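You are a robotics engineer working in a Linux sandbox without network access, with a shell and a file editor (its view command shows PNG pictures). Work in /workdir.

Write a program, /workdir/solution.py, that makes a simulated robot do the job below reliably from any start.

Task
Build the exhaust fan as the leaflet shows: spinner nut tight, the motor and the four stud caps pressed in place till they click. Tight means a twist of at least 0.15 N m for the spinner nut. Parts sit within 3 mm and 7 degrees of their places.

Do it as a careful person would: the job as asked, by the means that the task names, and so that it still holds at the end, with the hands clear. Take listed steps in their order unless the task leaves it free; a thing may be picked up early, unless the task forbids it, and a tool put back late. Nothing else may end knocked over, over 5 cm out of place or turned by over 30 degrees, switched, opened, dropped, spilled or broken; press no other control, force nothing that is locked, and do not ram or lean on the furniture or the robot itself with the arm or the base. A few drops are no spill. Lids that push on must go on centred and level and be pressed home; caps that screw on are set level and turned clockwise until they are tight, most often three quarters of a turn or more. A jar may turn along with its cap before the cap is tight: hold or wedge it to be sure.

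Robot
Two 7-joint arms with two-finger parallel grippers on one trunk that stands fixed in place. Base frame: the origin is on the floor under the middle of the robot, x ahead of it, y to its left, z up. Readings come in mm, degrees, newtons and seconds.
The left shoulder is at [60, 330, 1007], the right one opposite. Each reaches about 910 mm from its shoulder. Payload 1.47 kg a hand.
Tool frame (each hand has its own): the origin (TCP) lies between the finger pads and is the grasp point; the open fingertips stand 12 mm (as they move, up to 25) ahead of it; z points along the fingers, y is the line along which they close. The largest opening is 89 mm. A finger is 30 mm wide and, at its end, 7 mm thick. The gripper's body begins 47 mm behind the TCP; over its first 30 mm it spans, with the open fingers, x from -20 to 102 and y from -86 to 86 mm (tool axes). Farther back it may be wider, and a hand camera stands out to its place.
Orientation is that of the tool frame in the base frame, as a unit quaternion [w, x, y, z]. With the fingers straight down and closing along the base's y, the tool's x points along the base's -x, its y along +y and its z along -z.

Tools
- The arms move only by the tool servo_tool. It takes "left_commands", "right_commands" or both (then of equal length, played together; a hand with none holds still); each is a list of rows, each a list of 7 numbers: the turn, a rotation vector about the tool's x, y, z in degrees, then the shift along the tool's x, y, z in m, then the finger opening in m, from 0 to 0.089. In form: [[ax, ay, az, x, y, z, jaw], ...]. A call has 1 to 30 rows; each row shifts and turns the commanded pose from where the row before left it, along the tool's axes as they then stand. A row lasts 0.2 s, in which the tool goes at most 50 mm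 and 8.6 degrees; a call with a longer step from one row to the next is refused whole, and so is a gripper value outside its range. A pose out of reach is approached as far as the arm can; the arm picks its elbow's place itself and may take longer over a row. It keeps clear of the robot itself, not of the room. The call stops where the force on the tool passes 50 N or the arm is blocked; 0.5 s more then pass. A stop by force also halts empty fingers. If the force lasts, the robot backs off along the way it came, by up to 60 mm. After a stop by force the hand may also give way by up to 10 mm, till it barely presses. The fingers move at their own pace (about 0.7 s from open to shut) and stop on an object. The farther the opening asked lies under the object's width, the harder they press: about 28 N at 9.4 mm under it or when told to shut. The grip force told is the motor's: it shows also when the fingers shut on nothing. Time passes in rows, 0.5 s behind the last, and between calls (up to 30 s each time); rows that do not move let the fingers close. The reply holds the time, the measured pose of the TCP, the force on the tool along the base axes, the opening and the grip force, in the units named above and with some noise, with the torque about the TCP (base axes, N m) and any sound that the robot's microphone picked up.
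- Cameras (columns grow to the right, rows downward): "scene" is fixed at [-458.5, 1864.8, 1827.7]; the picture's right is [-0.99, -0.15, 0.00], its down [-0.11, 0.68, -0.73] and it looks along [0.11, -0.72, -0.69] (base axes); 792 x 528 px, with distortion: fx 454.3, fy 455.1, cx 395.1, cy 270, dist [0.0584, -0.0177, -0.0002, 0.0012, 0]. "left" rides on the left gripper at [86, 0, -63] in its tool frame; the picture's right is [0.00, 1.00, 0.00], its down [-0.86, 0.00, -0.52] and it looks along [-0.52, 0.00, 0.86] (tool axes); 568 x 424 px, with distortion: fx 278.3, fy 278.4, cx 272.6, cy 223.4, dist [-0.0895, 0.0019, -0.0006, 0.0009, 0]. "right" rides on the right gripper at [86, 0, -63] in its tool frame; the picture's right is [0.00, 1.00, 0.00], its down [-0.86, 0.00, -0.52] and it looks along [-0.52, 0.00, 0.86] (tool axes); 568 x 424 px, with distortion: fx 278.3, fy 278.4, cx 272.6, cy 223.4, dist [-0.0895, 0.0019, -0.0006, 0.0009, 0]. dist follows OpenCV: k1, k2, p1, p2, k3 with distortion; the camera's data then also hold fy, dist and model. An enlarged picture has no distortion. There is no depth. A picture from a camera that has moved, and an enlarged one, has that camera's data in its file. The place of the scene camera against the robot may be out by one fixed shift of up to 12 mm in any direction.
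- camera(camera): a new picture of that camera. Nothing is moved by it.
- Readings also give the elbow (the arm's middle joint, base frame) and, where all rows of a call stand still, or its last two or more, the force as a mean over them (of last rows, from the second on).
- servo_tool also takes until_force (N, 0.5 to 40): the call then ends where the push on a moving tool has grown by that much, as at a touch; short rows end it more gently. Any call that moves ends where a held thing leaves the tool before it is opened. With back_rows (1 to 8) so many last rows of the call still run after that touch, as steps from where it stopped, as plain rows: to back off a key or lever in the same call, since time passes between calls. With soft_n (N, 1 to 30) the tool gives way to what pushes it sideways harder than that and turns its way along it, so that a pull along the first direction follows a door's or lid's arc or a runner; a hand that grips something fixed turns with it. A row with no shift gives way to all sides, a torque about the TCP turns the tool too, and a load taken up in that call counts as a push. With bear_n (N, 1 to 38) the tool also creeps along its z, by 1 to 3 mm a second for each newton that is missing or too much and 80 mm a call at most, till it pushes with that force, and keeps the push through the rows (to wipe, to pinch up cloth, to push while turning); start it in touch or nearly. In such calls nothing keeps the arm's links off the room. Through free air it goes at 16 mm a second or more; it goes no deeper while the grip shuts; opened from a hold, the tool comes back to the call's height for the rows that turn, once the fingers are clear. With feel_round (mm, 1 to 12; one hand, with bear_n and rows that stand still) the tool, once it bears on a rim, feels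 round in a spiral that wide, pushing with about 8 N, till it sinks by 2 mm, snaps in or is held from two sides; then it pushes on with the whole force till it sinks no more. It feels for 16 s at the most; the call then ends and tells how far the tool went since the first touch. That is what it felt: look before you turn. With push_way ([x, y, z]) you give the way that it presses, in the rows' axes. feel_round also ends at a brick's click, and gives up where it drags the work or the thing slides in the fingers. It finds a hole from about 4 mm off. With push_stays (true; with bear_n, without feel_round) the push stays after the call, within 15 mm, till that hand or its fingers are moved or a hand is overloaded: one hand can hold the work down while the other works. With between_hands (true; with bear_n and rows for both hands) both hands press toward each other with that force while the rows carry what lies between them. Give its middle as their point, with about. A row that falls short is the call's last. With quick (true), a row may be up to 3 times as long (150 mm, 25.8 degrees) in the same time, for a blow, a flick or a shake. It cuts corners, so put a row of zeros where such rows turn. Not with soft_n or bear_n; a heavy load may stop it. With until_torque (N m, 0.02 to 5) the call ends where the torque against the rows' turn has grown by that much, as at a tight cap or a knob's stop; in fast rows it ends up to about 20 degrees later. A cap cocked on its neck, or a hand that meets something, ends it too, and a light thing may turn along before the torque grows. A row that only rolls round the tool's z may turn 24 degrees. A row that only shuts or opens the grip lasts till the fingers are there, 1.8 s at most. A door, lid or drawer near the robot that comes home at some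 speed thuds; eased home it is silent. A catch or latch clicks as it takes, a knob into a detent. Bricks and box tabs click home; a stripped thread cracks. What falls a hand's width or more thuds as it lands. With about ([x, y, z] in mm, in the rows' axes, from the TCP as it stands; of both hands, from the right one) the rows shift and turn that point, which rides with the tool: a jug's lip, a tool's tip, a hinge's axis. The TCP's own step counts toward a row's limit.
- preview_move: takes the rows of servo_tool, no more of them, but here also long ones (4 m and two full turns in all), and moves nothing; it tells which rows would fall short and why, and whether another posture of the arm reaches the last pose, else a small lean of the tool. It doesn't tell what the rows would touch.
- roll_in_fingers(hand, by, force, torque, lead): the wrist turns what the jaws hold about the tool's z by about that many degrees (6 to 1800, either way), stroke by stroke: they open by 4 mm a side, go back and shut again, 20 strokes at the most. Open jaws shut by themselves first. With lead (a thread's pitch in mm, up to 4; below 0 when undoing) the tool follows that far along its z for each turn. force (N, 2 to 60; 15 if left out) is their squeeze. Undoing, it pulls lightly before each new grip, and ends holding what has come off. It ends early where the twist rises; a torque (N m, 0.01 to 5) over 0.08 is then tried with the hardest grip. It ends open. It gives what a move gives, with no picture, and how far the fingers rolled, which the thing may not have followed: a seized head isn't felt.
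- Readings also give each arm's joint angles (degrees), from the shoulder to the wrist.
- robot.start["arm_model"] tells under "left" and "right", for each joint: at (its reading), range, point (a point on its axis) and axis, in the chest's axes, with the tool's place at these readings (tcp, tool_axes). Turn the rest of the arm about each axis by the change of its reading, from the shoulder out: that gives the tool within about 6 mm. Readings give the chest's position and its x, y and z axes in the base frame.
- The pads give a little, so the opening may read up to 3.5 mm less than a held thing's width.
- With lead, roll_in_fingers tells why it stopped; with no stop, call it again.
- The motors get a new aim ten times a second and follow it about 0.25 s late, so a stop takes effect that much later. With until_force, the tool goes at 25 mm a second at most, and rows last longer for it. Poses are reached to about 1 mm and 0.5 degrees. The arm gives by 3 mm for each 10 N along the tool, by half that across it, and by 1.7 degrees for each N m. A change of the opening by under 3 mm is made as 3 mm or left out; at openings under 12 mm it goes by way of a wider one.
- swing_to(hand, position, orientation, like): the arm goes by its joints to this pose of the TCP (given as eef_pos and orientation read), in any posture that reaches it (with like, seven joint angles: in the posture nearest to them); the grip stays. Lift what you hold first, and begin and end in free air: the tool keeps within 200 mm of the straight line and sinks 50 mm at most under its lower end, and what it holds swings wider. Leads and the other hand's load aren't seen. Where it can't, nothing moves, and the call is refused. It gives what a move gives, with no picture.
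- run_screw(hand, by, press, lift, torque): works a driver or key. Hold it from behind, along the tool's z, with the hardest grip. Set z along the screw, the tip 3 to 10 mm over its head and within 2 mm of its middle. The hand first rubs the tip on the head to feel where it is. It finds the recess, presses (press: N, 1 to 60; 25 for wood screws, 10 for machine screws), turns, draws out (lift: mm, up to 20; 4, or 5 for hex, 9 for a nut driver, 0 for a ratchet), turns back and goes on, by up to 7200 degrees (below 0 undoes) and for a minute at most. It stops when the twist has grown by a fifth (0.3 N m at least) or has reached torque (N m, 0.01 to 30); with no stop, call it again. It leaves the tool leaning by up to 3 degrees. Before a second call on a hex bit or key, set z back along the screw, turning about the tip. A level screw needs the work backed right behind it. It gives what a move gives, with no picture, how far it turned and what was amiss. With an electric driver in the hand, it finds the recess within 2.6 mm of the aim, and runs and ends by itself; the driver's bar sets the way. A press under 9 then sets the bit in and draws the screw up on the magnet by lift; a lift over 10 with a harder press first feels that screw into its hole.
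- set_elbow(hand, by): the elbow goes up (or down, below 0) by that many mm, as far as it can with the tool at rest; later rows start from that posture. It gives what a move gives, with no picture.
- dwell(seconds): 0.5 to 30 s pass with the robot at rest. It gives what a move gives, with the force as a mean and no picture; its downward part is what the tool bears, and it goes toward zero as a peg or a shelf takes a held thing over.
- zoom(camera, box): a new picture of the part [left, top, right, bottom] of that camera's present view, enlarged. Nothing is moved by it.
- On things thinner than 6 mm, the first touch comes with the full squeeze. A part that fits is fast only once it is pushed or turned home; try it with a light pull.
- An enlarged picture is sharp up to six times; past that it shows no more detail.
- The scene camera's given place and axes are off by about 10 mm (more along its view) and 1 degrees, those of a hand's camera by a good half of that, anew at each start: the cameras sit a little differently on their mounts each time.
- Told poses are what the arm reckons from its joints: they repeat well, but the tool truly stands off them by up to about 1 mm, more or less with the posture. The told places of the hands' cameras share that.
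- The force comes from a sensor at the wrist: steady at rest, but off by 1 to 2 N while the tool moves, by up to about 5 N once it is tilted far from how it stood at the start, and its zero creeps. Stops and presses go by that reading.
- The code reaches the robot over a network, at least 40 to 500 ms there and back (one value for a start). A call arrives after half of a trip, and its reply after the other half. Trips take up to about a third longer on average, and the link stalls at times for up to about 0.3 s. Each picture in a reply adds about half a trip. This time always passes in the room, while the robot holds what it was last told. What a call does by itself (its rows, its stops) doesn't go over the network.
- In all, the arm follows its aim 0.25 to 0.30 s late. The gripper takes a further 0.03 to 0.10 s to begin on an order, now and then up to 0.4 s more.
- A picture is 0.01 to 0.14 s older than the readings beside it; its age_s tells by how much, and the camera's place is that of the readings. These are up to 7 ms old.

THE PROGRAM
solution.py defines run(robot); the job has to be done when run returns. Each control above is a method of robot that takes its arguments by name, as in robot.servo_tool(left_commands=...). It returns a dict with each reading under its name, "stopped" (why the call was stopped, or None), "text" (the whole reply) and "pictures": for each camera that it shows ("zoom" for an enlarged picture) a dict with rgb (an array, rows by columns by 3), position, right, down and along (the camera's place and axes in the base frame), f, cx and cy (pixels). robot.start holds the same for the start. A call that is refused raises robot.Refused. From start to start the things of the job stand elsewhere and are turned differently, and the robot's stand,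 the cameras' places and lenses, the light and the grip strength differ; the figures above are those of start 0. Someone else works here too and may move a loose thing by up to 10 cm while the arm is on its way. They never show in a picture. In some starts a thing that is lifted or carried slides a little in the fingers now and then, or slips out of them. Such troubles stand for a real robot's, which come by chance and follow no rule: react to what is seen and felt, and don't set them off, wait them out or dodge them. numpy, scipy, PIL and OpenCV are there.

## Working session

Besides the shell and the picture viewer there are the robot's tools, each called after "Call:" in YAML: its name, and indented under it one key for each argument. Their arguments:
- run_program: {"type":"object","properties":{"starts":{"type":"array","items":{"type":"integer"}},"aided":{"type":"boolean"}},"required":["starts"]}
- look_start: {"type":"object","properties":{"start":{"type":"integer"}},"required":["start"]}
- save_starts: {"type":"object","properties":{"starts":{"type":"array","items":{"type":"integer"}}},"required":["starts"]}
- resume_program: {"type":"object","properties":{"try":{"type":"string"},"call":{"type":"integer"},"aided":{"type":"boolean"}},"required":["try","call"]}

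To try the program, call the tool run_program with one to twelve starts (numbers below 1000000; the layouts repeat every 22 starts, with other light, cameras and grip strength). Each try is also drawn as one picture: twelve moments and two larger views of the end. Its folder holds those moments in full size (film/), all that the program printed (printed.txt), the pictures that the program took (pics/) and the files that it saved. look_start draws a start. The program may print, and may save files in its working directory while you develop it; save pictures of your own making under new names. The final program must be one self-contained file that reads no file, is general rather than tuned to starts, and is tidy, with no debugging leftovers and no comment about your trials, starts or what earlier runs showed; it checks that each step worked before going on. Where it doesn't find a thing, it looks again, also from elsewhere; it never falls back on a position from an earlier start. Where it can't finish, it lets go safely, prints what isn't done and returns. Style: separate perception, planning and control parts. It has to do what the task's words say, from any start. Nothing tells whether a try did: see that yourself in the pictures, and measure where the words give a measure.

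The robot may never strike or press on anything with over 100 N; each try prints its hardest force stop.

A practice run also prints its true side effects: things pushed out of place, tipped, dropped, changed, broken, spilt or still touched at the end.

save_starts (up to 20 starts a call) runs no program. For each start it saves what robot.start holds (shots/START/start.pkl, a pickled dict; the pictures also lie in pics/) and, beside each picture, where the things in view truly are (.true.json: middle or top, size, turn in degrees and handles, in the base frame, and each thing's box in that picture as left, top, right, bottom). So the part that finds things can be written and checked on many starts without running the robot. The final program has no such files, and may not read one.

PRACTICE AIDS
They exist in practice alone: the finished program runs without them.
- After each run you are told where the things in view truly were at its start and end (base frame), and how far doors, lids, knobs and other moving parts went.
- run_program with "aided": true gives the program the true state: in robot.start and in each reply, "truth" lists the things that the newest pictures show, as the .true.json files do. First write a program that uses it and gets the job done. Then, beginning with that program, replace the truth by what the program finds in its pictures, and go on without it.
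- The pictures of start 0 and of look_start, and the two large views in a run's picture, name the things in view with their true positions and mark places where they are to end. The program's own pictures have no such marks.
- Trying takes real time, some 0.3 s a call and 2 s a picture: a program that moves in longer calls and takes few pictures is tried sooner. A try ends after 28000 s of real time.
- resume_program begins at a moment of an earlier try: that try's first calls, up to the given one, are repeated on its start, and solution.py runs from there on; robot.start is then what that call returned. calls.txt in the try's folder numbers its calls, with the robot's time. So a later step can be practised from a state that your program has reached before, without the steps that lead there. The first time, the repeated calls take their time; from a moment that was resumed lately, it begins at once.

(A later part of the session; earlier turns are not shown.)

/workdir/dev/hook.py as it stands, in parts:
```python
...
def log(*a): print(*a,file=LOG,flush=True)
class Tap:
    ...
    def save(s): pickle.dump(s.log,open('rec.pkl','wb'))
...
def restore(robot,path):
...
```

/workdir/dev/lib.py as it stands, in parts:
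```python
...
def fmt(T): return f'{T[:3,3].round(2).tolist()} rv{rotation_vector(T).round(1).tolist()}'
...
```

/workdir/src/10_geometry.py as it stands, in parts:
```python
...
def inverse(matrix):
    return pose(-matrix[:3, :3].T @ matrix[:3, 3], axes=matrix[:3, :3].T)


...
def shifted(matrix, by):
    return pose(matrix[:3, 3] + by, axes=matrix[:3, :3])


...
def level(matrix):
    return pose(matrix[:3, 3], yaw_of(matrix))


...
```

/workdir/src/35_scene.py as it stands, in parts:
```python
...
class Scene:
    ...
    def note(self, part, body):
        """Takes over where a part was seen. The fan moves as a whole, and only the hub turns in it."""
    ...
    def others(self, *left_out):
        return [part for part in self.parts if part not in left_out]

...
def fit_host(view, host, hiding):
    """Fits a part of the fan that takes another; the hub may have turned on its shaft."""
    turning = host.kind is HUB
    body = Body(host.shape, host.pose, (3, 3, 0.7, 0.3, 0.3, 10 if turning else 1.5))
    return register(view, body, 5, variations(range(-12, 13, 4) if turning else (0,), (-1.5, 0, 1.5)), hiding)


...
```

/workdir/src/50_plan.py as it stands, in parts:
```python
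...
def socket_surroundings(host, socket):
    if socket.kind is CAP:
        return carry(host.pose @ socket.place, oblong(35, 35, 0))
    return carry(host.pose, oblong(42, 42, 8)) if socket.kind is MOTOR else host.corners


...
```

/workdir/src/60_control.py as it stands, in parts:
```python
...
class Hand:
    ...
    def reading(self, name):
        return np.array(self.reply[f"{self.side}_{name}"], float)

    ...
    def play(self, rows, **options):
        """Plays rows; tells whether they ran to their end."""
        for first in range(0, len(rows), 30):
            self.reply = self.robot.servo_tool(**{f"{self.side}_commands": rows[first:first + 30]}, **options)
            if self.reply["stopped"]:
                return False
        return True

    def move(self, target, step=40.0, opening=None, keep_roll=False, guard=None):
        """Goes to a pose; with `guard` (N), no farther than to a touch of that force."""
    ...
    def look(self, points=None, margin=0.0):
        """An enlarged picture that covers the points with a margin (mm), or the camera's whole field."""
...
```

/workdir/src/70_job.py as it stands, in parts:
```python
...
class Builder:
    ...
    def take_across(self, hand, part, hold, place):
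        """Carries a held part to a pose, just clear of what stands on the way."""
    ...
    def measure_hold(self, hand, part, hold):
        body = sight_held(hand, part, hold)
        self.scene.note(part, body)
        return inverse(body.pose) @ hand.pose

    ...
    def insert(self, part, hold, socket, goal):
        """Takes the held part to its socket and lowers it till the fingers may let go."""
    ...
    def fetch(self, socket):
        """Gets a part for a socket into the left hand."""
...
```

```bash
cd /workdir; cat src/60_control.py src/70_job.py; cat solution.py dev/hook.py dev/lg.sh dev/ov.py dev/sub.py dev/off.py dev/t1.py
```

```text
# ======================================================================================
# Control: one hand and its camera
# ======================================================================================

class Hand:
    """An arm, its gripper and its camera. Its poses are in the frame of its own pictures."""

    def __init__(self, robot, side):
        self.robot, self.side = robot, side
        self.reply = robot.start
        self.lens = robot.start["pictures"][side]
        self.mount = Mount()
        self.offset = np.zeros(3)
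        self.strained_aim = None
        self.opening = min(self.gap, FULL_OPENING)
        self.roll_sign = np.sign(robot.start["arm_model"][side]["axis"][6][2])
        self.rest = pose([660, 1.08 * SHOULDERS[side][1], 960], axes=attitude(0, 20))

    def reading(self, name):
        return np.array(self.reply[f"{self.side}_{name}"], float)

    @property
    def pose(self):
        axes = Rotation.from_quat(np.roll(self.reading("orientation"), -1)).as_matrix()
        return pose(self.reading("eef_pos") + self.offset, axes=axes)

    @property
    def position(self):
        return self.pose[:3, 3]

    @property
    def gap(self):
        return float(self.reading("finger_gap"))

    @property
    def roll(self):
        """The wrist's roll, not wrapped."""
        joint = self.roll_sign * self.reading("joint angles")[6]
        return joint + wrap(wrist_roll(self.side, self.pose) - joint)

    def rows_to(self, start, target, step, keep_roll):
        """Rows along a straight line, turning the way that keeps the wrist inside its range."""
        turn = wrap(heading_of(target) - heading_of(start))
        if not keep_roll:
            turn += 360 * round((wrist_roll(self.side, target) - self.roll - turn) / 360)
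        lean = rotation_vector(start[:3, :3].T @ rotation(-UP * turn) @ target[:3, :3])
        way = target[:3, 3] - start[:3, 3]
        count = int(np.ceil(max(np.linalg.norm(way) / step, (abs(turn) + np.linalg.norm(lean)) / 8, 1)))
        stations = [pose(start[:3, 3] + way * s, axes=rotation(UP * turn * s) @ start[:3, :3] @ rotation(lean * s))
                    for s in np.linspace(0, 1, count + 1)]
        steps = [inverse(a) @ b for a, b in zip(stations, stations[1:])]
        return [self.row(s[:3, 3], rotation_vector(s)) for s in steps]

    def row(self, shift=(0, 0, 0), turn=(0, 0, 0)):
        return [float(value) for value in (*turn, *np.divide(shift, 1000), self.opening / 1000)]

    def play(self, rows, **options):
        """Plays rows; tells whether they ran to their end."""
        for first in range(0, len(rows), 30):
            self.reply = self.robot.servo_tool(**{f"{self.side}_commands": rows[first:first + 30]}, **options)
            if self.reply["stopped"]:
                return False
        return True

    def move(self, target, step=40.0, opening=None, keep_roll=False, guard=None):
        """Goes to a pose; with `guard` (N), no farther than to a touch of that force."""
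        if opening is not None:
            self.opening = min(opening, FULL_OPENING)
        start = self.pose if self.strained_aim is None else self.strained_aim
        done = self.play(self.rows_to(start, target, step, keep_roll), **({"until_force": guard} if guard else {}))
        short = np.linalg.norm(self.position - target[:3, 3]) > 2.5
        self.strained_aim = target if guard and done and short else None
        return done and not short

    def swing_to_rest(self):
        """Goes to the rest in the posture with the elbow straight up, where it stays off the furniture."""
        orientation = np.roll(Rotation.from_matrix(self.rest[:3, :3]).as_quat(), 1)
        try:
            self.reply = self.robot.swing_to(hand=self.side, position=self.rest[:3, 3].tolist(),
                                             orientation=orientation.tolist(), like=ELBOW_UP)
        except self.robot.Refused:
            self.move(pose(self.rest[:3, 3], axes=self.pose[:3, :3]), keep_roll=True)
            self.move(self.rest)
            self.reply = self.robot.set_elbow(hand=self.side, by=100)

    def lift(self, height, step=10.0):
        return self.move(shifted(self.pose, UP * height), step, keep_roll=True)

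    def press(self, force):
        """Presses straight down with a force and lets up again; tells whether something clicked.

        The arm gives way about its shoulder, so the aim swings about the shoulder too.
        """
        start, shoulder = self.pose, SHOULDERS[self.side]
        outward = start[:3, 3] - shoulder
        axis = unit(np.cross(UP, outward))
        depth = 6 + 1.4 * force
        swing = pose(shoulder, axes=rotation(axis * np.degrees(depth / np.linalg.norm(outward)))) @ pose(-shoulder)
        aim = swing @ start
        done = self.play(self.rows_to(self.pose if self.strained_aim is None else self.strained_aim, aim, 2.2, True),
                         **({"until_force": force} if force <= 40 else {}))
        self.strained_aim = aim if done else None
        return self.heard("snap") or self.heard("click")

    def ease(self):
        """Takes the aim back to where the tool stands, so that the arm no longer pushes."""
        if self.strained_aim is not None:
            self.move(self.pose, step=5, keep_roll=True)

    def grip(self, opening):
        self.opening = min(opening, FULL_OPENING)
        self.play([self.row()])
        return self.gap

    def heard(self, sound):
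        return sound in self.reply["text"].lower()

    def look(self, points=None, margin=0.0):
        """An enlarged picture that covers the points with a margin (mm), or the camera's whole field."""
        size = np.array(self.lens["rgb"].shape[1::-1])
        low, high = np.zeros(2), size
        if points is not None:
            local = carry(inverse(self.pose @ CAMERA_IN_TOOL @ self.mount.error), points)
            local[:, 2] = np.maximum(local[:, 2], 20.0)
            slopes = np.clip(local[:, :2] / local[:, 2:], -1.3, 1.3)
            slopes *= 1 + self.lens.get("dist", [0])[0] * (slopes ** 2).sum(axis=1, keepdims=True)
            pixels = self.lens["f"] * slopes + [self.lens["cx"], self.lens["cy"]]
            ends = np.clip([pixels.min(axis=0), pixels.max(axis=0)], 0, size)
            half = (ends[1] - ends[0]) / 2 + margin * self.lens["f"] / local[:, 2].mean()
            half = size * np.clip((half / size).max(), 1 / 12, 1 / 2)
            middle = np.clip(ends.mean(axis=0), half, size - half)
            low, high = middle - half, middle + half
        reply = self.robot.zoom(camera=self.side, box=[int(round(edge)) for edge in (*low, *high)])
        view = View(reply["pictures"]["zoom"], self.mount, self.gap)
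        self.offset = view.tool[:3, 3] - self.reading("eef_pos")
        return view


# ======================================================================================
# Control: handling parts
# ======================================================================================

class Builder:
    def __init__(self, robot):
        self.left, self.right = self.hands = Hand(robot, "left"), Hand(robot, "right")
        self.scene = Scene()

    def prepare(self, hand):
        """Takes a hand to its rest and calibrates its camera on its fingers."""
        hand.swing_to_rest()
        for tilt in (20, 5, 35):
            hand.move(pose(hand.rest[:3, 3], axes=attitude(0, tilt)))
            views = []
            for opening in (30, 80):
                hand.grip(opening)
                hand.play([hand.row()])
                tips = list(product((-16, 16), (-opening / 2 - 10, opening / 2 + 10), (-5, tip_reach(opening))))
                views.append(hand.look(carry(hand.pose, tips), 15))
            if calibrate(views):
                return

    def travel(self, hand, target, opening=None):
        """Takes the empty hand to a pose, over everything on the table, once the other hand is out of the way."""
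        self.make_way(hand)
        height = travel_level(hand.position, target[:3, 3], 50, 70, self.scene.obstacles())
        if hand.position[2] < height - 1:
            hand.lift(height - hand.position[2], step=25)
        hand.move(shifted(target, UP * max(0.0, height - target[2, 3])), opening=opening)
        if target[2, 3] < height - 1:
            hand.move(target, step=20)

    def make_way(self, hand):
        other = self.right if hand is self.left else self.left
        if flat_distance(other.position, other.rest[:3, 3]) > 20:
            other.lift(max(0.0, self.scene.table + 130 - other.position[2]), step=25)
            other.move(other.rest)
            if np.abs(other.reading("joint angles")[[0, 2]]).max() > 15:
                other.swing_to_rest()

    def take_across(self, hand, part, hold, place):
        """Carries a held part to a pose, just clear of what stands on the way."""
        target = place @ hold
        hanging = hand.position[2] - (hand.pose @ inverse(hold))[2, 3] + 8
        radius = max(np.hypot(*(carry(place, part.shape.corners) - target[:3, 3])[:, :2].T).max(), hand.gap / 2 + 25)
        height = travel_level(hand.position, target[:3, 3], hanging, radius, self.scene.obstacles(part))
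        height = max(height, target[2, 3])
        if hand.position[2] < height - 1:
            hand.lift(height - hand.position[2])
            self.check_grip(hand, part)
        hand.move(shifted(target, UP * (height - target[2, 3])), step=25)
        self.check_grip(hand, part)
        if target[2, 3] < height - 1:
            hand.move(target, step=10)
            self.check_grip(hand, part)

    def check_grip(self, hand, part):
        if not any(grip.width - 4 < hand.gap < grip.width + 2 for grip in part.kind.grips):
            raise Setback(f"the {part.kind.name} is not in the fingers")

    def measure_hold(self, hand, part, hold):
        body = sight_held(hand, part, hold)
        self.scene.note(part, body)
        return inverse(body.pose) @ hand.pose

    def pick(self, hand, part, transfer):
        """Grips a standing part; gives the tool's pose in the part's frame."""
        kind, grip, others = part.kind, transfer.grip, self.scene.others(part)

        def above(height):
            return settled(part.pose) @ pose(UP * (kind.height - grip.floor + height)) @ transfer.hold

        self.travel(hand, above(50), opening=70)
        self.scene.note(part, sight_standing(hand, part, others, 12))
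        hand.move(above(6), 20, grip.width + FINGER_PLAY)
        self.scene.note(part, sight_closely(hand, part, others))
        if not hand.move(settled(part.pose) @ transfer.hold, step=5, guard=8):
            raise Setback(f"the fingers don't get down beside the {kind.name}")
        hand.grip(0)
        self.check_grip(hand, part)
        return inverse(part.pose) @ hand.pose

    def put_down(self, hand, part, hold, place):
        self.take_across(hand, part, hold, shifted(place, UP * 15))
        hold = self.measure_hold(hand, part, hold)
        hand.move(shifted(place @ hold, -UP), step=4, guard=10)
        part.local = level(hand.pose @ inverse(hold)) @ part.kind.rest[0]
        self.let_go(hand, part)

    def let_go(self, hand, part):
        hand.ease()
        hand.grip(hand.gap + FINGER_PLAY)
        hand.lift(max(20.0, part.corners[:, 2].max() + 35 - hand.position[2]), step=15)

    def insert(self, part, hold, socket, goal):
        """Takes the held part to its socket and lowers it till the fingers may let go."""
        hand, host = self.left, self.scene.first(socket.host)
        local = inverse(host.pose) @ goal
        above = shifted(goal, UP * (socket.entry + 22))
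        self.take_across(hand, part, hold, shifted(above, peek_offset(part.kind, goal @ hold)))
        hold = self.measure_hold(hand, part, hold)
        body = fit_host(hand.look(socket_surroundings(host, socket), 6), host, self.scene.others(host))
        self.scene.note(host, body)
        home = level(body.pose @ local) @ hold
        for height, step in ((socket.entry + 14, 10), (socket.entry + 6, 4), (socket.entry + 2, 4)):
            hand.move(shifted(home, UP * height), step)
        hand.move(shifted(home, UP * socket.release), step=2.5, guard=6)
        self.check_grip(hand, part)
        part.host, part.socket = host, socket
        part.local = level(local)
        return hand.position[2] - home[2, 3]

    def fetch(self, socket):
        """Gets a part for a socket into the left hand."""
        while True:
            parts = self.scene.loose(socket.kind)
            if not parts:
                raise Setback(f"no loose {socket.kind.name} is seen")
            part = min(parts, key=lambda p: flat_distance(p.position, SHOULDERS["left"]))
            side, transfer = plan_route(self.scene, part, socket)
            if side == "left":
                return part, self.pick(self.left, part, transfer), transfer.goal
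            self.put_down(self.right, part, self.pick(self.right, part, transfer), transfer.goal)

    def press_home(self, part, forces):
        """Presses a part with the fingertips, harder each time, till it clicks."""
        hand, tool = self.left, plan_thumb(self.scene, part)
        self.travel(hand, shifted(tool, UP * 14), opening=part.socket.thumb.width)
        hand.move(shifted(tool, UP * 4), step=5, guard=5)
        clicked = any(hand.press(force) for force in forces)
        hand.ease()
        hand.lift(40)
        return clicked

    def inspect(self, part):
        """Looks at a fitted part and what it sits on; gives how far it is from its place."""
        hand, scene = self.left, self.scene
        self.travel(hand, inspection_pose(part.position), opening=FULL_OPENING)
        bases = [scene.frame, *([part.host] if part.host.kind is HUB else [])]
        view = hand.look(np.vstack([carry(part.pose, oblong(45, 45, 0)), part.corners]), 6)
        for base in bases:
            seen = fit_host(view, base, scene.others(base))
            scene.note(base, seen)
        body = fit_seated(view, part, scene.others(part))
        if body.support < GOOD_FIT:
            raise Setback(f"the {part.kind.name} is not seen in its place")
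        return departure(body.pose, seen.pose @ inverse(base.pose) @ part.pose)
import sys; sys.path.insert(0,'/workdir/dev')
from hook import *
def run(robot):
    B=restore(robot,'/workdir/runs/016_start0/cp_nuton.pkl'); tap=B.left.robot; h=B.left; CALLS[0]=347
    try:
        h.grip(0)
        for i in range(9):
            h.play([h.row(turn=(0,0,1.5)),h.row(),h.row()])
            if abs(h.reading('moment')[2])>0.3: break
        h.grip(45); h.lift(30); n=B.scene.first(NUT); print(B.inspect(n).round(2))
        for k in SOCKETS[8:]:
            checkpoint(B,k.name.replace(' ',''))
            part,hold,goal=B.fetch(k)
            print(k.name,'height',B.insert(part,hold,k,goal))
            B.let_go(B.left,part)
            off=B.inspect(part); print(off.round(1))
            if k.thumb and (k.clicks or off[2]>1.5):
                print(B.press_home(part,(15,25,40) if k.clicks else (10,)))
                print(B.inspect(part).round(1))
    finally: tap.save()
"""dev: logging hooks round the real code"""
import lib
from lib import *
np.set_printoptions(suppress=True,linewidth=200)
LOG=open('log.txt','w'); N=[0]; CALLS=[0]
def log(*a): print(*a,file=LOG,flush=True)
class Tap:
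    def __init__(s,robot,first=0):
        s._r=robot; s.start=robot.start; s.Refused=robot.Refused; s.log=[('start',{},dict(robot.start))]; CALLS[0]=first
    def __getattr__(s,name):
        f=getattr(s._r,name)
        def call(**kw):
            r=f(**kw); CALLS[0]+=1
            s.log.append((name,kw,{k:v for k,v in r.items() if name=='zoom' or k!='pictures'}))
            if name!='zoom':
                sd=kw.get('hand') or ('left' if 'left_commands' in kw else 'right'); rows=kw.get(sd+'_commands',[])
                T=pose(r[sd+'_eef_pos'],axes=Rotation.from_quat(np.roll(r[sd+'_orientation'],-1)).as_matrix())
                extra=[l for l in r['text'].split('\n') if l.strip() and not l.startswith(('left_','right_','clock','chest','left j','right j'))]
                log(f"{CALLS[0]:4d} {r['clock']:6.1f} {sd[0]} {name[:5]}{len(rows):2d}",{k:v for k,v in kw.items() if 'comm' not in k and k!='hand'} or '',r[sd+'_eef_pos'],'h%.1f t%.1f'%(heading_of(T),180-lean_of(T)),'F',r[sd+'_wrist_force'],'M',r[sd+'_moment'],'g',r[sd+'_finger_gap'],' | '.join(dict.fromkeys(extra))[:300])
            return r
        return call
    def save(s): pickle.dump(s.log,open('rec.pkl','wb'))
NAMES={id(k.shape):k.name.split()[-1] for k in (FRAME,MOTOR,HUB,VANE,NUT,GUARD,CAP)}
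def keep(v,bodies,hiding=(),label=''):
    Image.fromarray(overlay(v,bodies,hiding,k=1,label=f'{CALLS[0]} {label} '+' '.join('%.2f'%b.support for b in bodies))).save(f'o{CALLS[0]:04d}_{N[0]:03d}_{label}.jpg',quality=88); N[0]+=1
_register,_refine=lib.register,lib.refine; DEPTH=[0]
def report(view,body,hiding,who):
    n=NAMES.get(id(body.shape),'?')
    log(f'       SEE {who} {n} {body.support:.2f}',body.pose[:3,3].round(2).tolist(),'yaw %.1f lean %.1f'%(yaw_of(body.pose),lean_of(body.pose)),'d',departure(body.pose,body.prior).round(1).tolist()); keep(view,[body],hiding,who+'_'+n)
def register(view,body,radius,variants=(np.eye(4),),hiding=(),tries=3):
    DEPTH[0]+=1; r=_register(view,body,radius,variants,hiding,tries); DEPTH[0]-=1
    report(view,body,hiding,sys._getframe(1).f_code.co_name.replace('sight_','')); return r
def refine(sights,*a,**k):
    r=_refine(sights,*a,**k); who=sys._getframe(1).f_code.co_name
    if not DEPTH[0] and who!='calibrate':
        v,bs,h=sights[-1]
        for b in bs: report(v,b,h,who)
    return r
lib.register,lib.refine=register,refine
KINDS={'exhaust fan frame':FRAME,'blade hub':HUB,'orange fan vane':VANE,'wire guard':GUARD,'square motor':MOTOR,'spinner nut':NUT,'stud cap':CAP}
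def truth_scene(scene,start):
    T=list({(t['name'],*t['centre']):t for f in glob.glob(f'/workdir/shots/{start}/pics/*.true.json') for t in json.load(open(f))['things']}.values()); scene.table=740.; rims=[]
    for t in T:
        P=pose([*t['centre'][:2],744],t['yaw'])
        if t['name'] in KINDS:
            k=KINDS[t['name']]
            if k is VANE: P=P@pose([-24,0,0])
            if k is FRAME: P[2,3]=740
            scene.parts.append(Part(k,P))
        else:
            c=oblong(t['size'][0]/2-2,t['size'][1]/2-2,t['foot_top_z'][1]-744); rims+=[carry(P,np.linspace(a,b,100)) for a,b in zip(c,np.roll(c,1,0))]
    scene.rims=np.vstack([np.zeros((0,3))]+rims); O=scene.obstacles()
    g=np.array([(x,y) for x in range(490,600,8) for y in range(-200,250,8)],float)
    from scipy.spatial import cKDTree
    scene.free_spots=np.c_[g,np.minimum(cKDTree(O[:,:2]).query(g)[0],g[:,0]-482)]
def checkpoint(B,name):
    h=B.left; h.play([h.row()]); K=list(KINDS.values())
    d=dict(call=CALLS[0],hands=[(h.mount.error,h.offset,h.opening,h.strained_aim) for h in B.hands],scene={k:v for k,v in vars(B.scene).items() if k!='parts'},
           parts=[(K.index(p.kind),p.local,None if p.host is None else B.scene.parts.index(p.host),None if p.socket is None else SOCKETS.index(p.socket)) for p in B.scene.parts],
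           start={k:B.left.robot.start[k] for k in ('pictures','arm_model')})
    pickle.dump(d,open(f'cp_{name}.pkl','wb')); log('CHECKPOINT',name,CALLS[0]); print('CHECKPOINT',name,CALLS[0])
def restore(robot,path):
    d=pickle.load(open(path,'rb')); robot.start.update(d['start']); tap=Tap(robot,d['call']); B=Builder(tap); K=list(KINDS.values())
    for h,(m,o,op,sa) in zip(B.hands,d['hands']): h.mount.error,h.offset,h.opening,h.strained_aim=m,o,op,sa
    vars(B.scene).update(d['scene']); B.scene.parts=[Part(K[k],l) for k,l,_,_ in d['parts']]
    for p,(_,_,h,s) in zip(B.scene.parts,d['parts']):
        if h is not None: p.host=B.scene.parts[h]
        if s is not None: p.socket=SOCKETS[s]
    return B
#!/bin/bash
# usage: lg.sh run from to  -> condensed log
sed -e 's/stopped in row/STOP/; s/(\(left\|right\) hand): the force on the tool changed by as much as was asked.*//; s/ servo/ s/; s/until_force/uf/' /workdir/runs/$1*/log.txt | awk -v a=${2:-0} -v b=${3:-99999} '{ if ($1 ~ /^[0-9]+$/) n=$1; if (n>=a && n<=b) print }' | if [ -z "$4" ]; then grep -v " s.*F \[-\?[0-3]\.., -\?[0-3]\.., -\?[0-3]\..\].* g [0-9.]* $"; else cat; fi | cut -c1-${W:-200}
import sys,glob
from PIL import Image
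d=sys.argv[1]; lo,hi=int(sys.argv[2]),int(sys.argv[3]); cols=int(sys.argv[4]) if len(sys.argv)>4 else 4; sc=float(sys.argv[5]) if len(sys.argv)>5 else .8
pat=sys.argv[6] if len(sys.argv)>6 else ''
F=[f for f in sorted(glob.glob(f'/workdir/runs/{d}*/o*.jpg')) if lo<=int(f.split('/')[-1][1:5])<=hi and pat in f]
w,h=int(568*sc),int(424*sc); W=Image.new('RGB',(w*cols,h*((len(F)+cols-1)//cols)))
for k,f in enumerate(F): W.paste(Image.open(f).resize((w,h),Image.LANCZOS),(k%cols*w,k//cols*h))
W.save('/tmp/v.png'); print(len(F))
def sub(p,*pairs):
    p=p if p.startswith('/') else '/workdir/src/'+p
    s=open(p).read()
    for a,b in zip(pairs[::2],pairs[1::2]):
        assert a in s,(p,a); s=s.replace(a,b)
    open(p,'w').write(s)
def between(p,a,b,new):
    p=p if p.startswith('/') else '/workdir/src/'+p
    s=open(p).read(); i=s.index(a); j=s.index(b,i+1) if b else len(s)
    open(p,'w').write(s[:i]+new+s[j:])
from lib import *
np.set_printoptions(suppress=True,linewidth=200)
def views(run,cp=None,first=0):
    d=glob.glob(f'/workdir/runs/{run}*')[0]; L=pickle.load(open(d+'/rec.pkl','rb')); c=pickle.load(open(cp or sorted(glob.glob(d+'/cp_*.pkl'))[0],'rb')); V={}
    for i,(n,kw,r) in enumerate(L):
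        if n=='zoom':
            M=Mount(); M.error=c['hands'][kw['camera']=='right'][0]; V[i+first]=View(r['pictures']['zoom'],M,last[kw['camera']+'_finger_gap'])
        else: last=r
    return V
from lib import *
S=[1,2,3,4,5,6,7,8,9,10,14,18]
def pics(s):
    L=pickle.load(open(f'/workdir/runs/010_start{s}/rec.pkl','rb')); out=[];last=None
    for n,kw,r in L:
        if n=='zoom': out.append((kw['camera'],r['pictures']['zoom'],last[kw['camera']+'_finger_gap']))
        else: last=r
    return out
if __name__=='__main__':
    ims=[]
    for s in S:
        P=pics(s); ims+=[P[0][1]['rgb'],P[1][1]['rgb'],P[4][1]['rgb']]
    print([(p['f'],p['cx'],p['cy'],p['rgb'].shape) for _,p,_ in P])
    sheet(ims,6,scale=.56)
```

```bash
cd /workdir; cat dev/lib.py; ls runs/018*/ | head -50; W=260 dev/lg.sh 018 355 385 all
```

```text
"""dev: loads the src pieces into one namespace, with recording and drawing helpers"""
import glob,pickle,sys,os,time,json
from PIL import Image
SRC=''.join(open(f).read() for f in sorted(glob.glob('/workdir/src/*.py')))
open('/tmp/built_%d.py'%os.getuid(),'w').write(SRC)
exec(compile(SRC,'/tmp/built_%d.py'%os.getuid(),'exec'))
def overlay(view,bodies,hiding=(),k=2,label=None):
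    im=cv2.resize(view.rgb,None,fx=k,fy=k,interpolation=cv2.INTER_CUBIC).copy()
    for b in bodies:
        o=Outline(view,b,[x for x in (*bodies,*hiding) if x is not b])
        if len(o.index)==0: continue
        off,cl=o.match(2.5)
        for p,a,c in zip(o.pixels,off,cl):
            col=(0,255,0) if abs(a)<1.5 and c>.4 else (255,0,255)
            cv2.circle(im,(int(((p[0]+.5)*k-.5)*16),int(((p[1]+.5)*k-.5)*16)),9*k,col,-1,cv2.LINE_AA,4)
    if label: cv2.putText(im,label,(4,14*k),0,.45*k,(255,255,0),k)
    return im
def sheet(ims,cols,out='/tmp/v.png',scale=1):
    h=max(i.shape[0] for i in ims);w=max(i.shape[1] for i in ims)
    W=np.zeros((h*((len(ims)+cols-1)//cols),w*cols,3),np.uint8)
    for k,i in enumerate(ims): W[k//cols*h:k//cols*h+i.shape[0],k%cols*w:k%cols*w+i.shape[1]]=i
    if scale!=1: W=cv2.resize(W,None,fx=scale,fy=scale,interpolation=cv2.INTER_AREA)
    Image.fromarray(W).save(out)
class Recorder:
    def __init__(s,robot):
        s._r=robot; s.start=robot.start; s.Refused=robot.Refused; s.log=[('start',{},dict(robot.start))]
    def __getattr__(s,name):
        f=getattr(s._r,name)
        def call(**kw):
            r=f(**kw); s.log.append((name,kw,dict(r))); return r
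        return call
    def save(s): pickle.dump(s.log,open('rec.pkl','wb'))
def fmt(T): return f'{T[:3,3].round(2).tolist()} rv{rotation_vector(T).round(1).tolist()}'
def show(h,tag=''):
    r=h.reply; s=h.side
    extra=[l for l in r['text'].split('\n') if not (l.startswith(('left_','right_','clock','chest','left j','right j')))]
    print(f'{tag:10s}',r['clock'],s[0],h.position.round(1).tolist(),'h%.1f'%heading_of(h.pose),'t%.1f'%(180-lean_of(h.pose)),'F',r[s+'_wrist_force'],'M',r[s+'_moment'],'gap',h.gap,r[s+'_grip_force'],' | '.join(dict.fromkeys(extra))[:330])
calls.txt
cp_guard.pkl
cp_studcap1.pkl
film
film.png
log.txt
o0356_000_fit_host_frame.jpg
o0356_001_fit_host_hub.jpg
o0356_002_fit_seated_nut.jpg
o0359_003_standing_guard.jpg
o0361_004_closely_guard.jpg
o0367_005_held_guard.jpg
o0368_006_fit_host_frame.jpg
o0378_007_fit_host_frame.jpg
o0378_008_fit_seated_guard.jpg
o0383_009_standing_cap.jpg
o0385_010_closely_cap.jpg
pics
printed.txt
rec.pkl
solution.py
 355  763.8 l s 6  [702.9, 103.1, 874.3] h-19.5 t0.0 F [0.3, -0.4, 0.2] M [0.04, 0.05, 0.0] g 88.4 
       SEE fit_host frame 0.89 [700.07, 105.88, 739.97] yaw -87.2 lean 0.1 d [-0.3, 0.3, -0.2, -0.1, -0.1, -0.1]
       SEE fit_host hub 0.66 [699.43, 106.13, 769.11] yaw -88.9 lean 0.0 d [-0.6, 0.2, -0.0, 0.0, 0.0, 4.2]
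       SEE fit_seated nut 0.77 [699.44, 106.09, 789.9] yaw -58.7 lean 0.6 d [0.0, -0.0, -1.2, 0.2, 0.6, 0.3]
 357  766.9 l s 1  [702.9, 103.1, 874.2] h-19.3 t0.1 F [0.4, -0.2, 0.3] M [0.02, 0.06, 0.0] g 88.4 
CHECKPOINT guard 357
 358  770.1 l s 7  [725.2, 371.6, 882.9] h-15.3 t0.1 F [0.0, -0.6, 0.4] M [0.08, 0.0, -0.01] g 69.5 
       SEE standing guard 0.88 [721.56, 375.32, 744.08] yaw -90.1 lean 0.7 d [-1.4, 1.3, 0.1, 0.2, 0.7, -0.1]
 360  773.7 l s 3  [722.2, 374.2, 838.8] h-15.2 t0.0 F [0.3, -0.5, 0.4] M [0.06, 0.06, 0.0] g 39.6 
       SEE closely guard 0.78 [721.62, 375.45, 743.95] yaw -90.3 lean 0.7 d [0.1, 0.1, -0.1, 0.2, -0.0, -0.2]
 362  776.2 l s 4 {'uf': 8} [722.2, 374.1, 819.6] h-15.2 t0.0 F [0.2, -0.5, 0.4] M [0.06, 0.04, -0.01] g 39.6 
 363  777.5 l s 1  [722.1, 374.0, 819.9] h-15.3 t0.0 F [0.5, -0.5, 0.3] M [0.11, -0.09, -0.02] g 27.5 
 364  780.3 l s 9  [722.4, 374.3, 905.1] h-15.2 t0.2 F [0.0, -0.1, -0.8] M [0.03, 0.02, -0.01] g 27.5 
 365  783.6 l s11  [698.9, 105.2, 906.6] h-12.4 t0.9 F [0.2, -0.4, -0.7] M [0.05, 0.05, -0.01] g 27.5 
 366  785.2 l s 3  [699.3, 105.6, 881.3] h-11.9 t0.5 F [0.4, 0.0, -0.6] M [-0.02, 0.07, 0.0] g 27.5 
       SEE held guard 0.70 [699.57, 106.56, 804.55] yaw -87.1 lean 0.6 d [0.3, -0.0, -0.5, -0.1, -0.8, -0.1]
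       SEE fit_host frame 0.88 [699.87, 105.92, 739.64] yaw -87.2 lean 0.1 d [0.4, -0.2, -0.5, -0.1, 0.1, -0.0]
 369  788.5 l s 1  [700.7, 104.5, 874.8] h-11.9 t0.4 F [0.3, -0.3, -0.6] M [0.02, 0.05, -0.01] g 27.5 
 370  790.0 l s 3  [700.1, 105.2, 864.9] h-12.4 t0.3 F [0.1, -0.5, -0.9] M [0.06, 0.03, -0.01] g 27.5 
 371  791.2 l s 1  [700.3, 104.5, 863.4] h-11.9 t0.6 F [0.2, -0.6, -0.7] M [0.05, 0.05, 0.0] g 27.5 
 372  793.1 l s 9 {'uf': 6} [701.2, 104.4, 861.6] h-11.9 t0.3 F [-0.2, -0.4, 0.8] M [0.16, 0.04, 0.07] g 27.5 STOP 5 
 373  794.4 l s 1  [699.9, 105.1, 861.5] h-11.9 t0.3 F [0.2, -0.5, 0.1] M [0.07, 0.05, 0.0] g 40.0 
 374  795.9 l s 2  [701.1, 104.8, 881.4] h-11.9 t0.3 F [0.2, -0.3, 0.2] M [0.04, 0.04, 0.0] g 40.0 
 375  797.0 l s 1  [700.3, 105.3, 891.9] h-11.9 t0.3 F [0.7, -0.2, 0.1] M [0.01, 0.13, -0.01] g 40.0 
 376  798.7 l s 1  [703.3, 104.1, 892.2] h-19.5 t0.3 F [0.1, -0.1, 0.4] M [0.01, 0.02, -0.01] g 88.7 
 377  800.4 l s 3  [702.9, 104.7, 848.7] h-19.5 t0.3 F [0.1, -0.3, 0.3] M [0.03, 0.03, 0.0] g 88.7 
       SEE fit_host frame 0.81 [700.13, 105.83, 739.64] yaw -87.2 lean 0.1 d [0.3, -0.1, -0.5, -0.0, 0.1, 0.0]
       SEE fit_seated guard 0.56 [700.38, 105.54, 777.91] yaw -87.2 lean 0.4 d [0.2, -0.3, 11.8, 0.1, 0.4, 0.0]
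 379  803.0 l s 1  [702.9, 104.5, 848.9] h-19.5 t0.3 F [0.3, -0.4, 0.3] M [0.05, 0.06, 0.01] g 88.7 
CHECKPOINT studcap1 379
 380  804.4 l s 2  [701.8, 103.3, 891.2] h-19.5 t0.3 F [0.4, -0.2, -0.4] M [0.0, 0.05, 0.01] g 88.7 
 381  806.8 l s 7  [582.5, 347.7, 894.0] h-0.2 t25.4 F [0.0, -0.2, 0.1] M [0.02, -0.01, 0.0] g 70.0 
 382  808.3 l s 3  [583.7, 348.5, 836.8] h0.0 t25.1 F [-0.1, -0.2, 0.2] M [0.02, 0.0, 0.01] g 70.0 
       SEE standing cap 0.66 [589.95, 350.18, 744.66] yaw -86.3 lean 0.4 d [-1.0, 1.2, 0.7, 0.0, -0.4, 3.7]
 384  810.5 l s 3  [583.0, 348.4, 794.9] h4.1 t24.5 F [0.2, 0.0, 0.1] M [-0.02, 0.03, -0.01] g 28.1 
       SEE closely cap 0.52 [590.05, 350.45, 744.67] yaw -86.4 lean 0.6 d [0.1, 0.3, 0.0, 0.1, -0.2, -0.1]
```

```bash
cd /workdir; python dev/ov.py 018 357 380 3 1.0
```

```text
6
```

View /tmp/v.png

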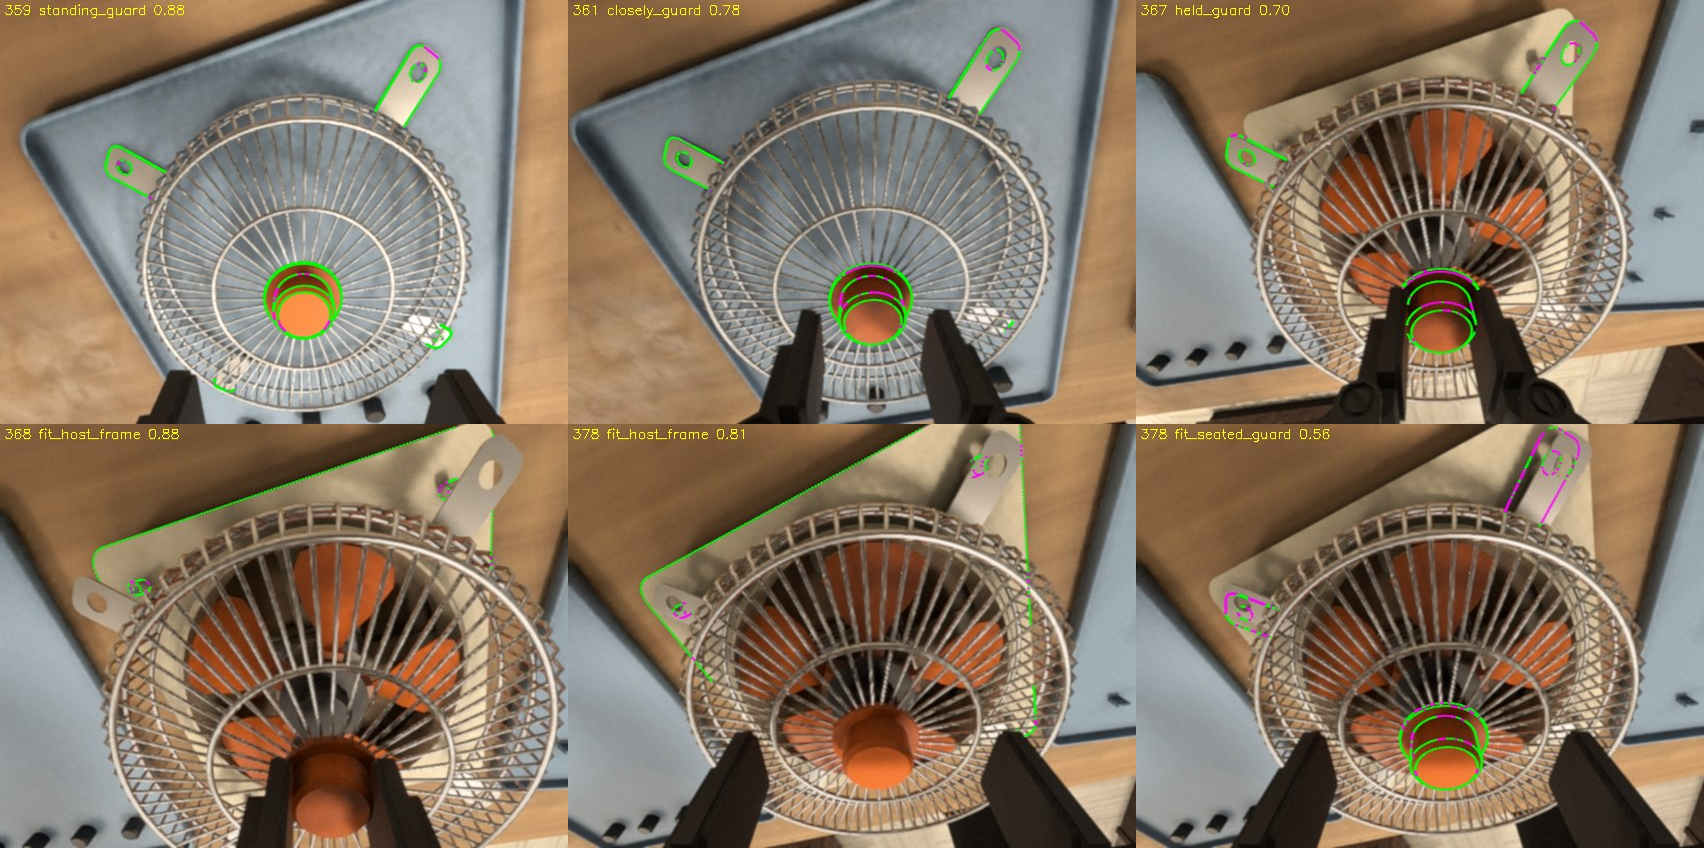

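```bash
cd /workdir; python - <<'E'
import json,glob
for f in sorted(glob.glob('shots/0/pics/*.true.json'))[:3]:
    for t in json.load(open(f))['things']:
        if t['name'] in('wire guard','exhaust fan frame'): print(t)
E
cat >> dev/hook.py <<'E'
def truth(B,names,side='left'):
    r=B.left.robot.zoom(camera=side,box=[0,0,568,424]); B.left.robot.log[-1]=('zoomT',{},r if False else dict(B.left.reply))
    return {t['name']:t for t in r.get('truth',[]) if t['name'] in names}
def tshow(B,*names):
    T=truth(B,names); log('       TRUE',*[(n.split()[-1],t['centre'],t.get('yaw'),t.get('tilt')) for n,t in T.items()]); return T
E
cat > solution.py <<'E'
import sys; sys.path.insert(0,'/workdir/dev')
from hook import *
def run(robot):
    B=restore(robot,'/workdir/runs/018_start0/cp_guard.pkl'); tap=B.left.robot; hand=h=B.left; socket=SOCKETS[8]
    try:
        part,hold,goal=B.fetch(socket); host=B.scene.frame
        local = inverse(host.pose) @ goal
        above = shifted(goal, UP * (socket.entry + 22))
        B.take_across(hand, part, hold, above)
        hold = B.measure_hold(hand, part, hold)
        body = fit_host(hand.look(socket_surroundings(host, socket), 6), host, B.scene.others(host))
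        B.scene.note(host, body)
        tshow(B,'wire guard','exhaust fan frame')
        home = level(body.pose @ local) @ hold
        log('home',fmt(home),'hold',fmt(hold))
        for z in (30,24,22,21,20,19,18,17,16,15,14,13,12,10,8,6,4,2,0):
            h.move(shifted(home,UP*z),step=4); h.play([h.row()]*3)
            log('   z',z,(h.position-home[:3,3]).round(2))
            if z in (22,18,15,12,6,0): tshow(B,'wire guard','exhaust fan frame')
            if h.reading('wrist_force')[2]>7: break
        tshow(B,'wire guard','exhaust fan frame')
    finally: tap.save()
E
```

```text
{'name': 'exhaust fan frame', 'centre': [702.0, 104.0, 762.0], 'size': [196.0, 196.0, 44.0], 'yaw': -87.0, 'tilt': 0, 'foot_top_z': [740.0, 784.0], 'box': [154, 253, 289, 352]}
{'name': 'wire guard', 'centre': [723.0, 374.0, 776.0], 'size': [172.0, 172.0, 64.0], 'yaw': -90.0, 'tilt': 0, 'foot_top_z': [744.0, 808.0], 'box': [329, 272, 446, 362]}
{'name': 'exhaust fan frame', 'centre': [702.0, 104.0, 762.0], 'size': [196.0, 196.0, 44.0], 'yaw': -87.0, 'tilt': 0, 'foot_top_z': [740.0, 784.0], 'box': [368, 242, 503, 337]}
{'name': 'wire guard', 'centre': [723.0, 374.0, 776.0], 'size': [172.0, 172.0, 64.0], 'yaw': -90.0, 'tilt': 0, 'foot_top_z': [744.0, 808.0], 'box': [492, 256, 598, 341]}
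{'name': 'exhaust fan frame', 'centre': [702.0, 104.0, 762.0], 'size': [196.0, 196.0, 44.0], 'yaw': -87.0, 'tilt': 0, 'foot_top_z': [740.0, 784.0], 'box': [166, 135, 226, 165]}
{'name': 'wire guard', 'centre': [723.0, 374.0, 776.0], 'size': [172.0, 172.0, 64.0], 'yaw': -90.0, 'tilt': 0, 'foot_top_z': [744.0, 808.0], 'box': [133, 163, 193, 197]}
```

Call:
resume_program:
  try: "018_start0"
  call: 357
  aided: true

```text
start 0: the program ran to its end; ended at 843 s after 57 calls; force stops 0; side effects: ex guard is still touched; picture: runs/019_start0/film.png
truly, at the start (base frame, mm): exhaust fan frame middle [702.0, 104.0, 762.0], turned -87.0 degrees; blade hub middle [772.0, -217.0, 755.0], turned -99.0 degrees; orange fan vane middle [598.0, -91.0, 753.0], turned -99.0 degrees; orange fan vane middle [582.0, -190.0, 753.0], turned -99.0 degrees; orange fan vane middle [659.0, -101.0, 753.0], turned -99.0 degrees; orange fan vane middle [643.0, -200.0, 753.0], turned -99.0 degrees; orange fan vane middle [720.0, -111.0, 753.0], turned -99.0 degrees; wire guard middle [723.0, 374.0, 776.0], turned -90.0 degrees; square motor middle [789.0, -112.0, 772.0], turned -99.0 degrees; spinner nut middle [705.0, -206.0, 753.0], turned -99.0 degrees; stud cap middle [591.0, 449.0, 751.0], turned -90.0 degrees; stud cap middle [591.0, 399.0, 751.0], turned -90.0 degrees; stud cap middle [591.0, 349.0, 751.0], turned -90.0 degrees; stud cap middle [591.0, 299.0, 751.0], turned -90.0 degrees; vane tray middle [689.0, -155.0, 747.0], turned -99.0 degrees; guard tray middle [691.0, 374.0, 746.0], turned -90.0 degrees
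truly, at the end (base frame, mm): exhaust fan frame middle [701.0, 105.0, 762.0], turned -87.0 degrees; blade hub middle [701.0, 105.0, 780.0], turned -93.0 degrees; orange fan vane middle [698.0, 62.0, 782.0], turned -93.0 degrees; orange fan vane middle [741.0, 89.0, 782.0], turned -21.0 degrees; orange fan vane middle [728.0, 138.0, 782.0], turned 51.0 degrees; orange fan vane middle [678.0, 141.0, 782.0], turned 123.0 degrees; orange fan vane middle [659.0, 94.0, 782.0], turned -165.0 degrees; wire guard middle [701.0, 105.0, 798.0], turned -87.0 degrees; square motor middle [701.0, 105.0, 772.0], turned -87.0 degrees; spinner nut middle [701.0, 105.0, 800.0], turned -83.0 degrees; stud cap middle [591.0, 449.0, 751.0], turned -90.0 degrees; stud cap middle [591.0, 399.0, 751.0], turned -90.0 degrees; stud cap middle [591.0, 349.0, 751.0], turned -90.0 degrees; stud cap middle [591.0, 299.0, 751.0], turned -90.0 degrees; vane tray middle [688.0, -155.0, 747.0], turned -99.0 degrees; guard tray middle [691.0, 374.0, 746.0], turned -90.0 degrees
```

```bash
cd /workdir; W=220 dev/lg.sh 019 364 420 all | sed 's/l s . *//' | awk '/ z /{print; next} /TRUE|SEE|home/{print; next} {n++; if(n%2==0) print}'
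```

```text
 365  782.2 l s11  [699.5, 103.9, 904.5] h-12.0 t0.5 F [0.0, -0.5, -0.6] M [0.06, 0.02, 0.01] g 27.5 
       SEE held guard 0.71 [699.94, 105.49, 807.24] yaw -87.3 lean 1.0 d [0.2, -0.1, -0.5, 0.0, -0.8, -0.1]
       SEE fit_host frame 0.86 [699.79, 105.98, 739.74] yaw -87.3 lean 0.1 d [0.4, -0.1, -0.4, -0.1, 0.1, -0.0]
       TRUE ('frame', [701.0, 105.0, 762.0], -87.0, 0) ('guard', [701.0, 104.0, 840.0], -87.0, 1)
home [699.56, 106.1, 842.23] rv[178.9, -18.9, -0.1] hold [-0.1, -0.27, 76.48] rv[142.5, 109.7, 0.0]
 370  788.6 [700.4, 104.2, 872.5] h-12.1 t0.2 F [0.2, -0.4, -0.9] M [0.04, 0.04, -0.01] g 27.5 
   z 30 [ 0.25 -0.59 30.61]
 372  791.5 [700.6, 105.4, 865.9] h-12.1 t0.2 F [0.0, -0.4, -1.0] M [0.05, 0.03, 0.01] g 27.5 
   z 24 [ 0.35  0.51 23.91]
 374  794.2 [700.0, 104.9, 863.4] h-12.1 t0.5 F [0.1, -0.3, -0.9] M [0.05, 0.03, 0.0] g 27.5 
   z 22 [-0.15  0.11 21.91]
       TRUE ('frame', [701.0, 105.0, 762.0], -87.0, 0) ('guard', [701.0, 105.0, 820.0], -87.0, 1)
 377  797.5 [700.0, 104.9, 862.5] h-12.1 t0.3 F [0.3, -0.4, -0.8] M [0.06, 0.06, 0.0] g 27.5 
   z 21 [-0.15  0.01 20.61]
 379  800.4 [700.8, 104.9, 862.0] h-12.1 t0.4 F [0.3, -0.4, -0.7] M [0.06, 0.06, 0.01] g 27.5 
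   z 20 [ 0.65  0.11 20.01]
 381  803.0 [699.9, 104.8, 861.5] h-12.1 t0.5 F [0.3, -0.4, -0.9] M [0.05, 0.06, -0.01] g 27.5 
   z 19 [-0.25 -0.09 19.11]
 383  805.7 [699.7, 104.6, 859.9] h-12.1 t0.3 F [0.3, -0.5, -0.8] M [0.06, 0.06, 0.0] g 27.5 
   z 18 [-0.45 -0.29 17.91]
       TRUE ('frame', [701.0, 105.0, 762.0], -87.0, 0) ('guard', [700.0, 105.0, 816.0], -87.0, 0)
 386  809.1 [701.3, 105.0, 859.8] h-12.1 t0.2 F [0.3, -0.5, -0.8] M [0.06, 0.05, -0.01] g 27.5 
   z 17 [ 1.05  0.01 17.61]
 388  811.8 [699.6, 104.5, 857.6] h-12.1 t0.2 F [0.3, -0.4, -0.7] M [0.05, 0.05, 0.0] g 27.5 
   z 16 [-0.55 -0.29 15.71]
 390  814.6 [699.9, 105.6, 856.6] h-12.1 t0.5 F [0.1, -0.5, -0.9] M [0.06, 0.04, 0.01] g 27.5 
   z 15 [-0.25  0.51 15.01]
       TRUE ('frame', [701.0, 105.0, 762.0], -87.0, 0) ('guard', [701.0, 105.0, 813.0], -87.0, 1)
 393  817.9 [700.3, 104.3, 855.7] h-12.2 t0.4 F [0.3, 0.1, -0.4] M [-0.02, 0.04, -0.01] g 27.5 
   z 14 [ 0.35 -0.39 13.71]
 395  820.5 [700.1, 104.9, 855.5] h-11.6 t0.5 F [0.4, -0.3, -1.2] M [0.04, 0.07, 0.0] g 27.5 
   z 13 [-0.05  0.11 13.01]
 397  823.2 [700.2, 104.8, 854.8] h-12.1 t0.2 F [0.2, -0.4, -1.1] M [0.04, 0.05, 0.0] g 27.5 
   z 12 [ 0.05 -0.09 12.41]
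       TRUE ('frame', [701.0, 105.0, 762.0], -87.0, 0) ('guard', [701.0, 105.0, 811.0], -87.0, 0)
 400  826.5 [700.1, 104.7, 851.6] h-12.1 t0.3 F [0.2, -0.3, -0.9] M [0.04, 0.06, 0.0] g 27.5 
   z 10 [ 0.15 -0.19  9.91]
 402  829.2 [699.7, 106.0, 850.0] h-11.9 t0.5 F [0.3, -0.4, -1.6] M [0.05, 0.01, -0.03] g 27.5 
   z 8 [-0.65  0.81  7.91]
 404  831.9 [700.5, 104.6, 848.3] h-12.1 t0.3 F [0.3, -0.7, -0.4] M [0.09, 0.07, -0.01] g 27.5 
   z 6 [0.55 0.11 6.21]
       TRUE ('frame', [701.0, 105.0, 762.0], -87.0, 0) ('guard', [701.0, 105.0, 804.0], -87.0, 0)
 407  835.0 [700.1, 104.7, 845.9] h-12.1 t0.2 F [0.2, -0.2, -0.9] M [0.02, 0.06, 0.0] g 27.5 
   z 4 [-0.15 -0.09  3.71]
 409  837.7 [699.7, 104.8, 844.2] h-12.0 t0.5 F [0.1, -0.2, -0.6] M [0.02, 0.04, 0.0] g 27.5 
   z 2 [-0.35 -0.19  2.41]
 411  840.4 [700.0, 104.6, 841.9] h-12.1 t0.2 F [0.5, -0.1, -0.8] M [0.01, 0.08, 0.0] g 27.5 
   z 0 [-0.25 -0.19 -0.19]
       TRUE ('frame', [701.0, 105.0, 762.0], -87.0, 0) ('guard', [701.0, 105.0, 798.0], -87.0, 0)
       TRUE ('frame', [701.0, 105.0, 762.0], -87.0, 0) ('guard', [701.0, 105.0, 798.0], -87.0, 0)
```

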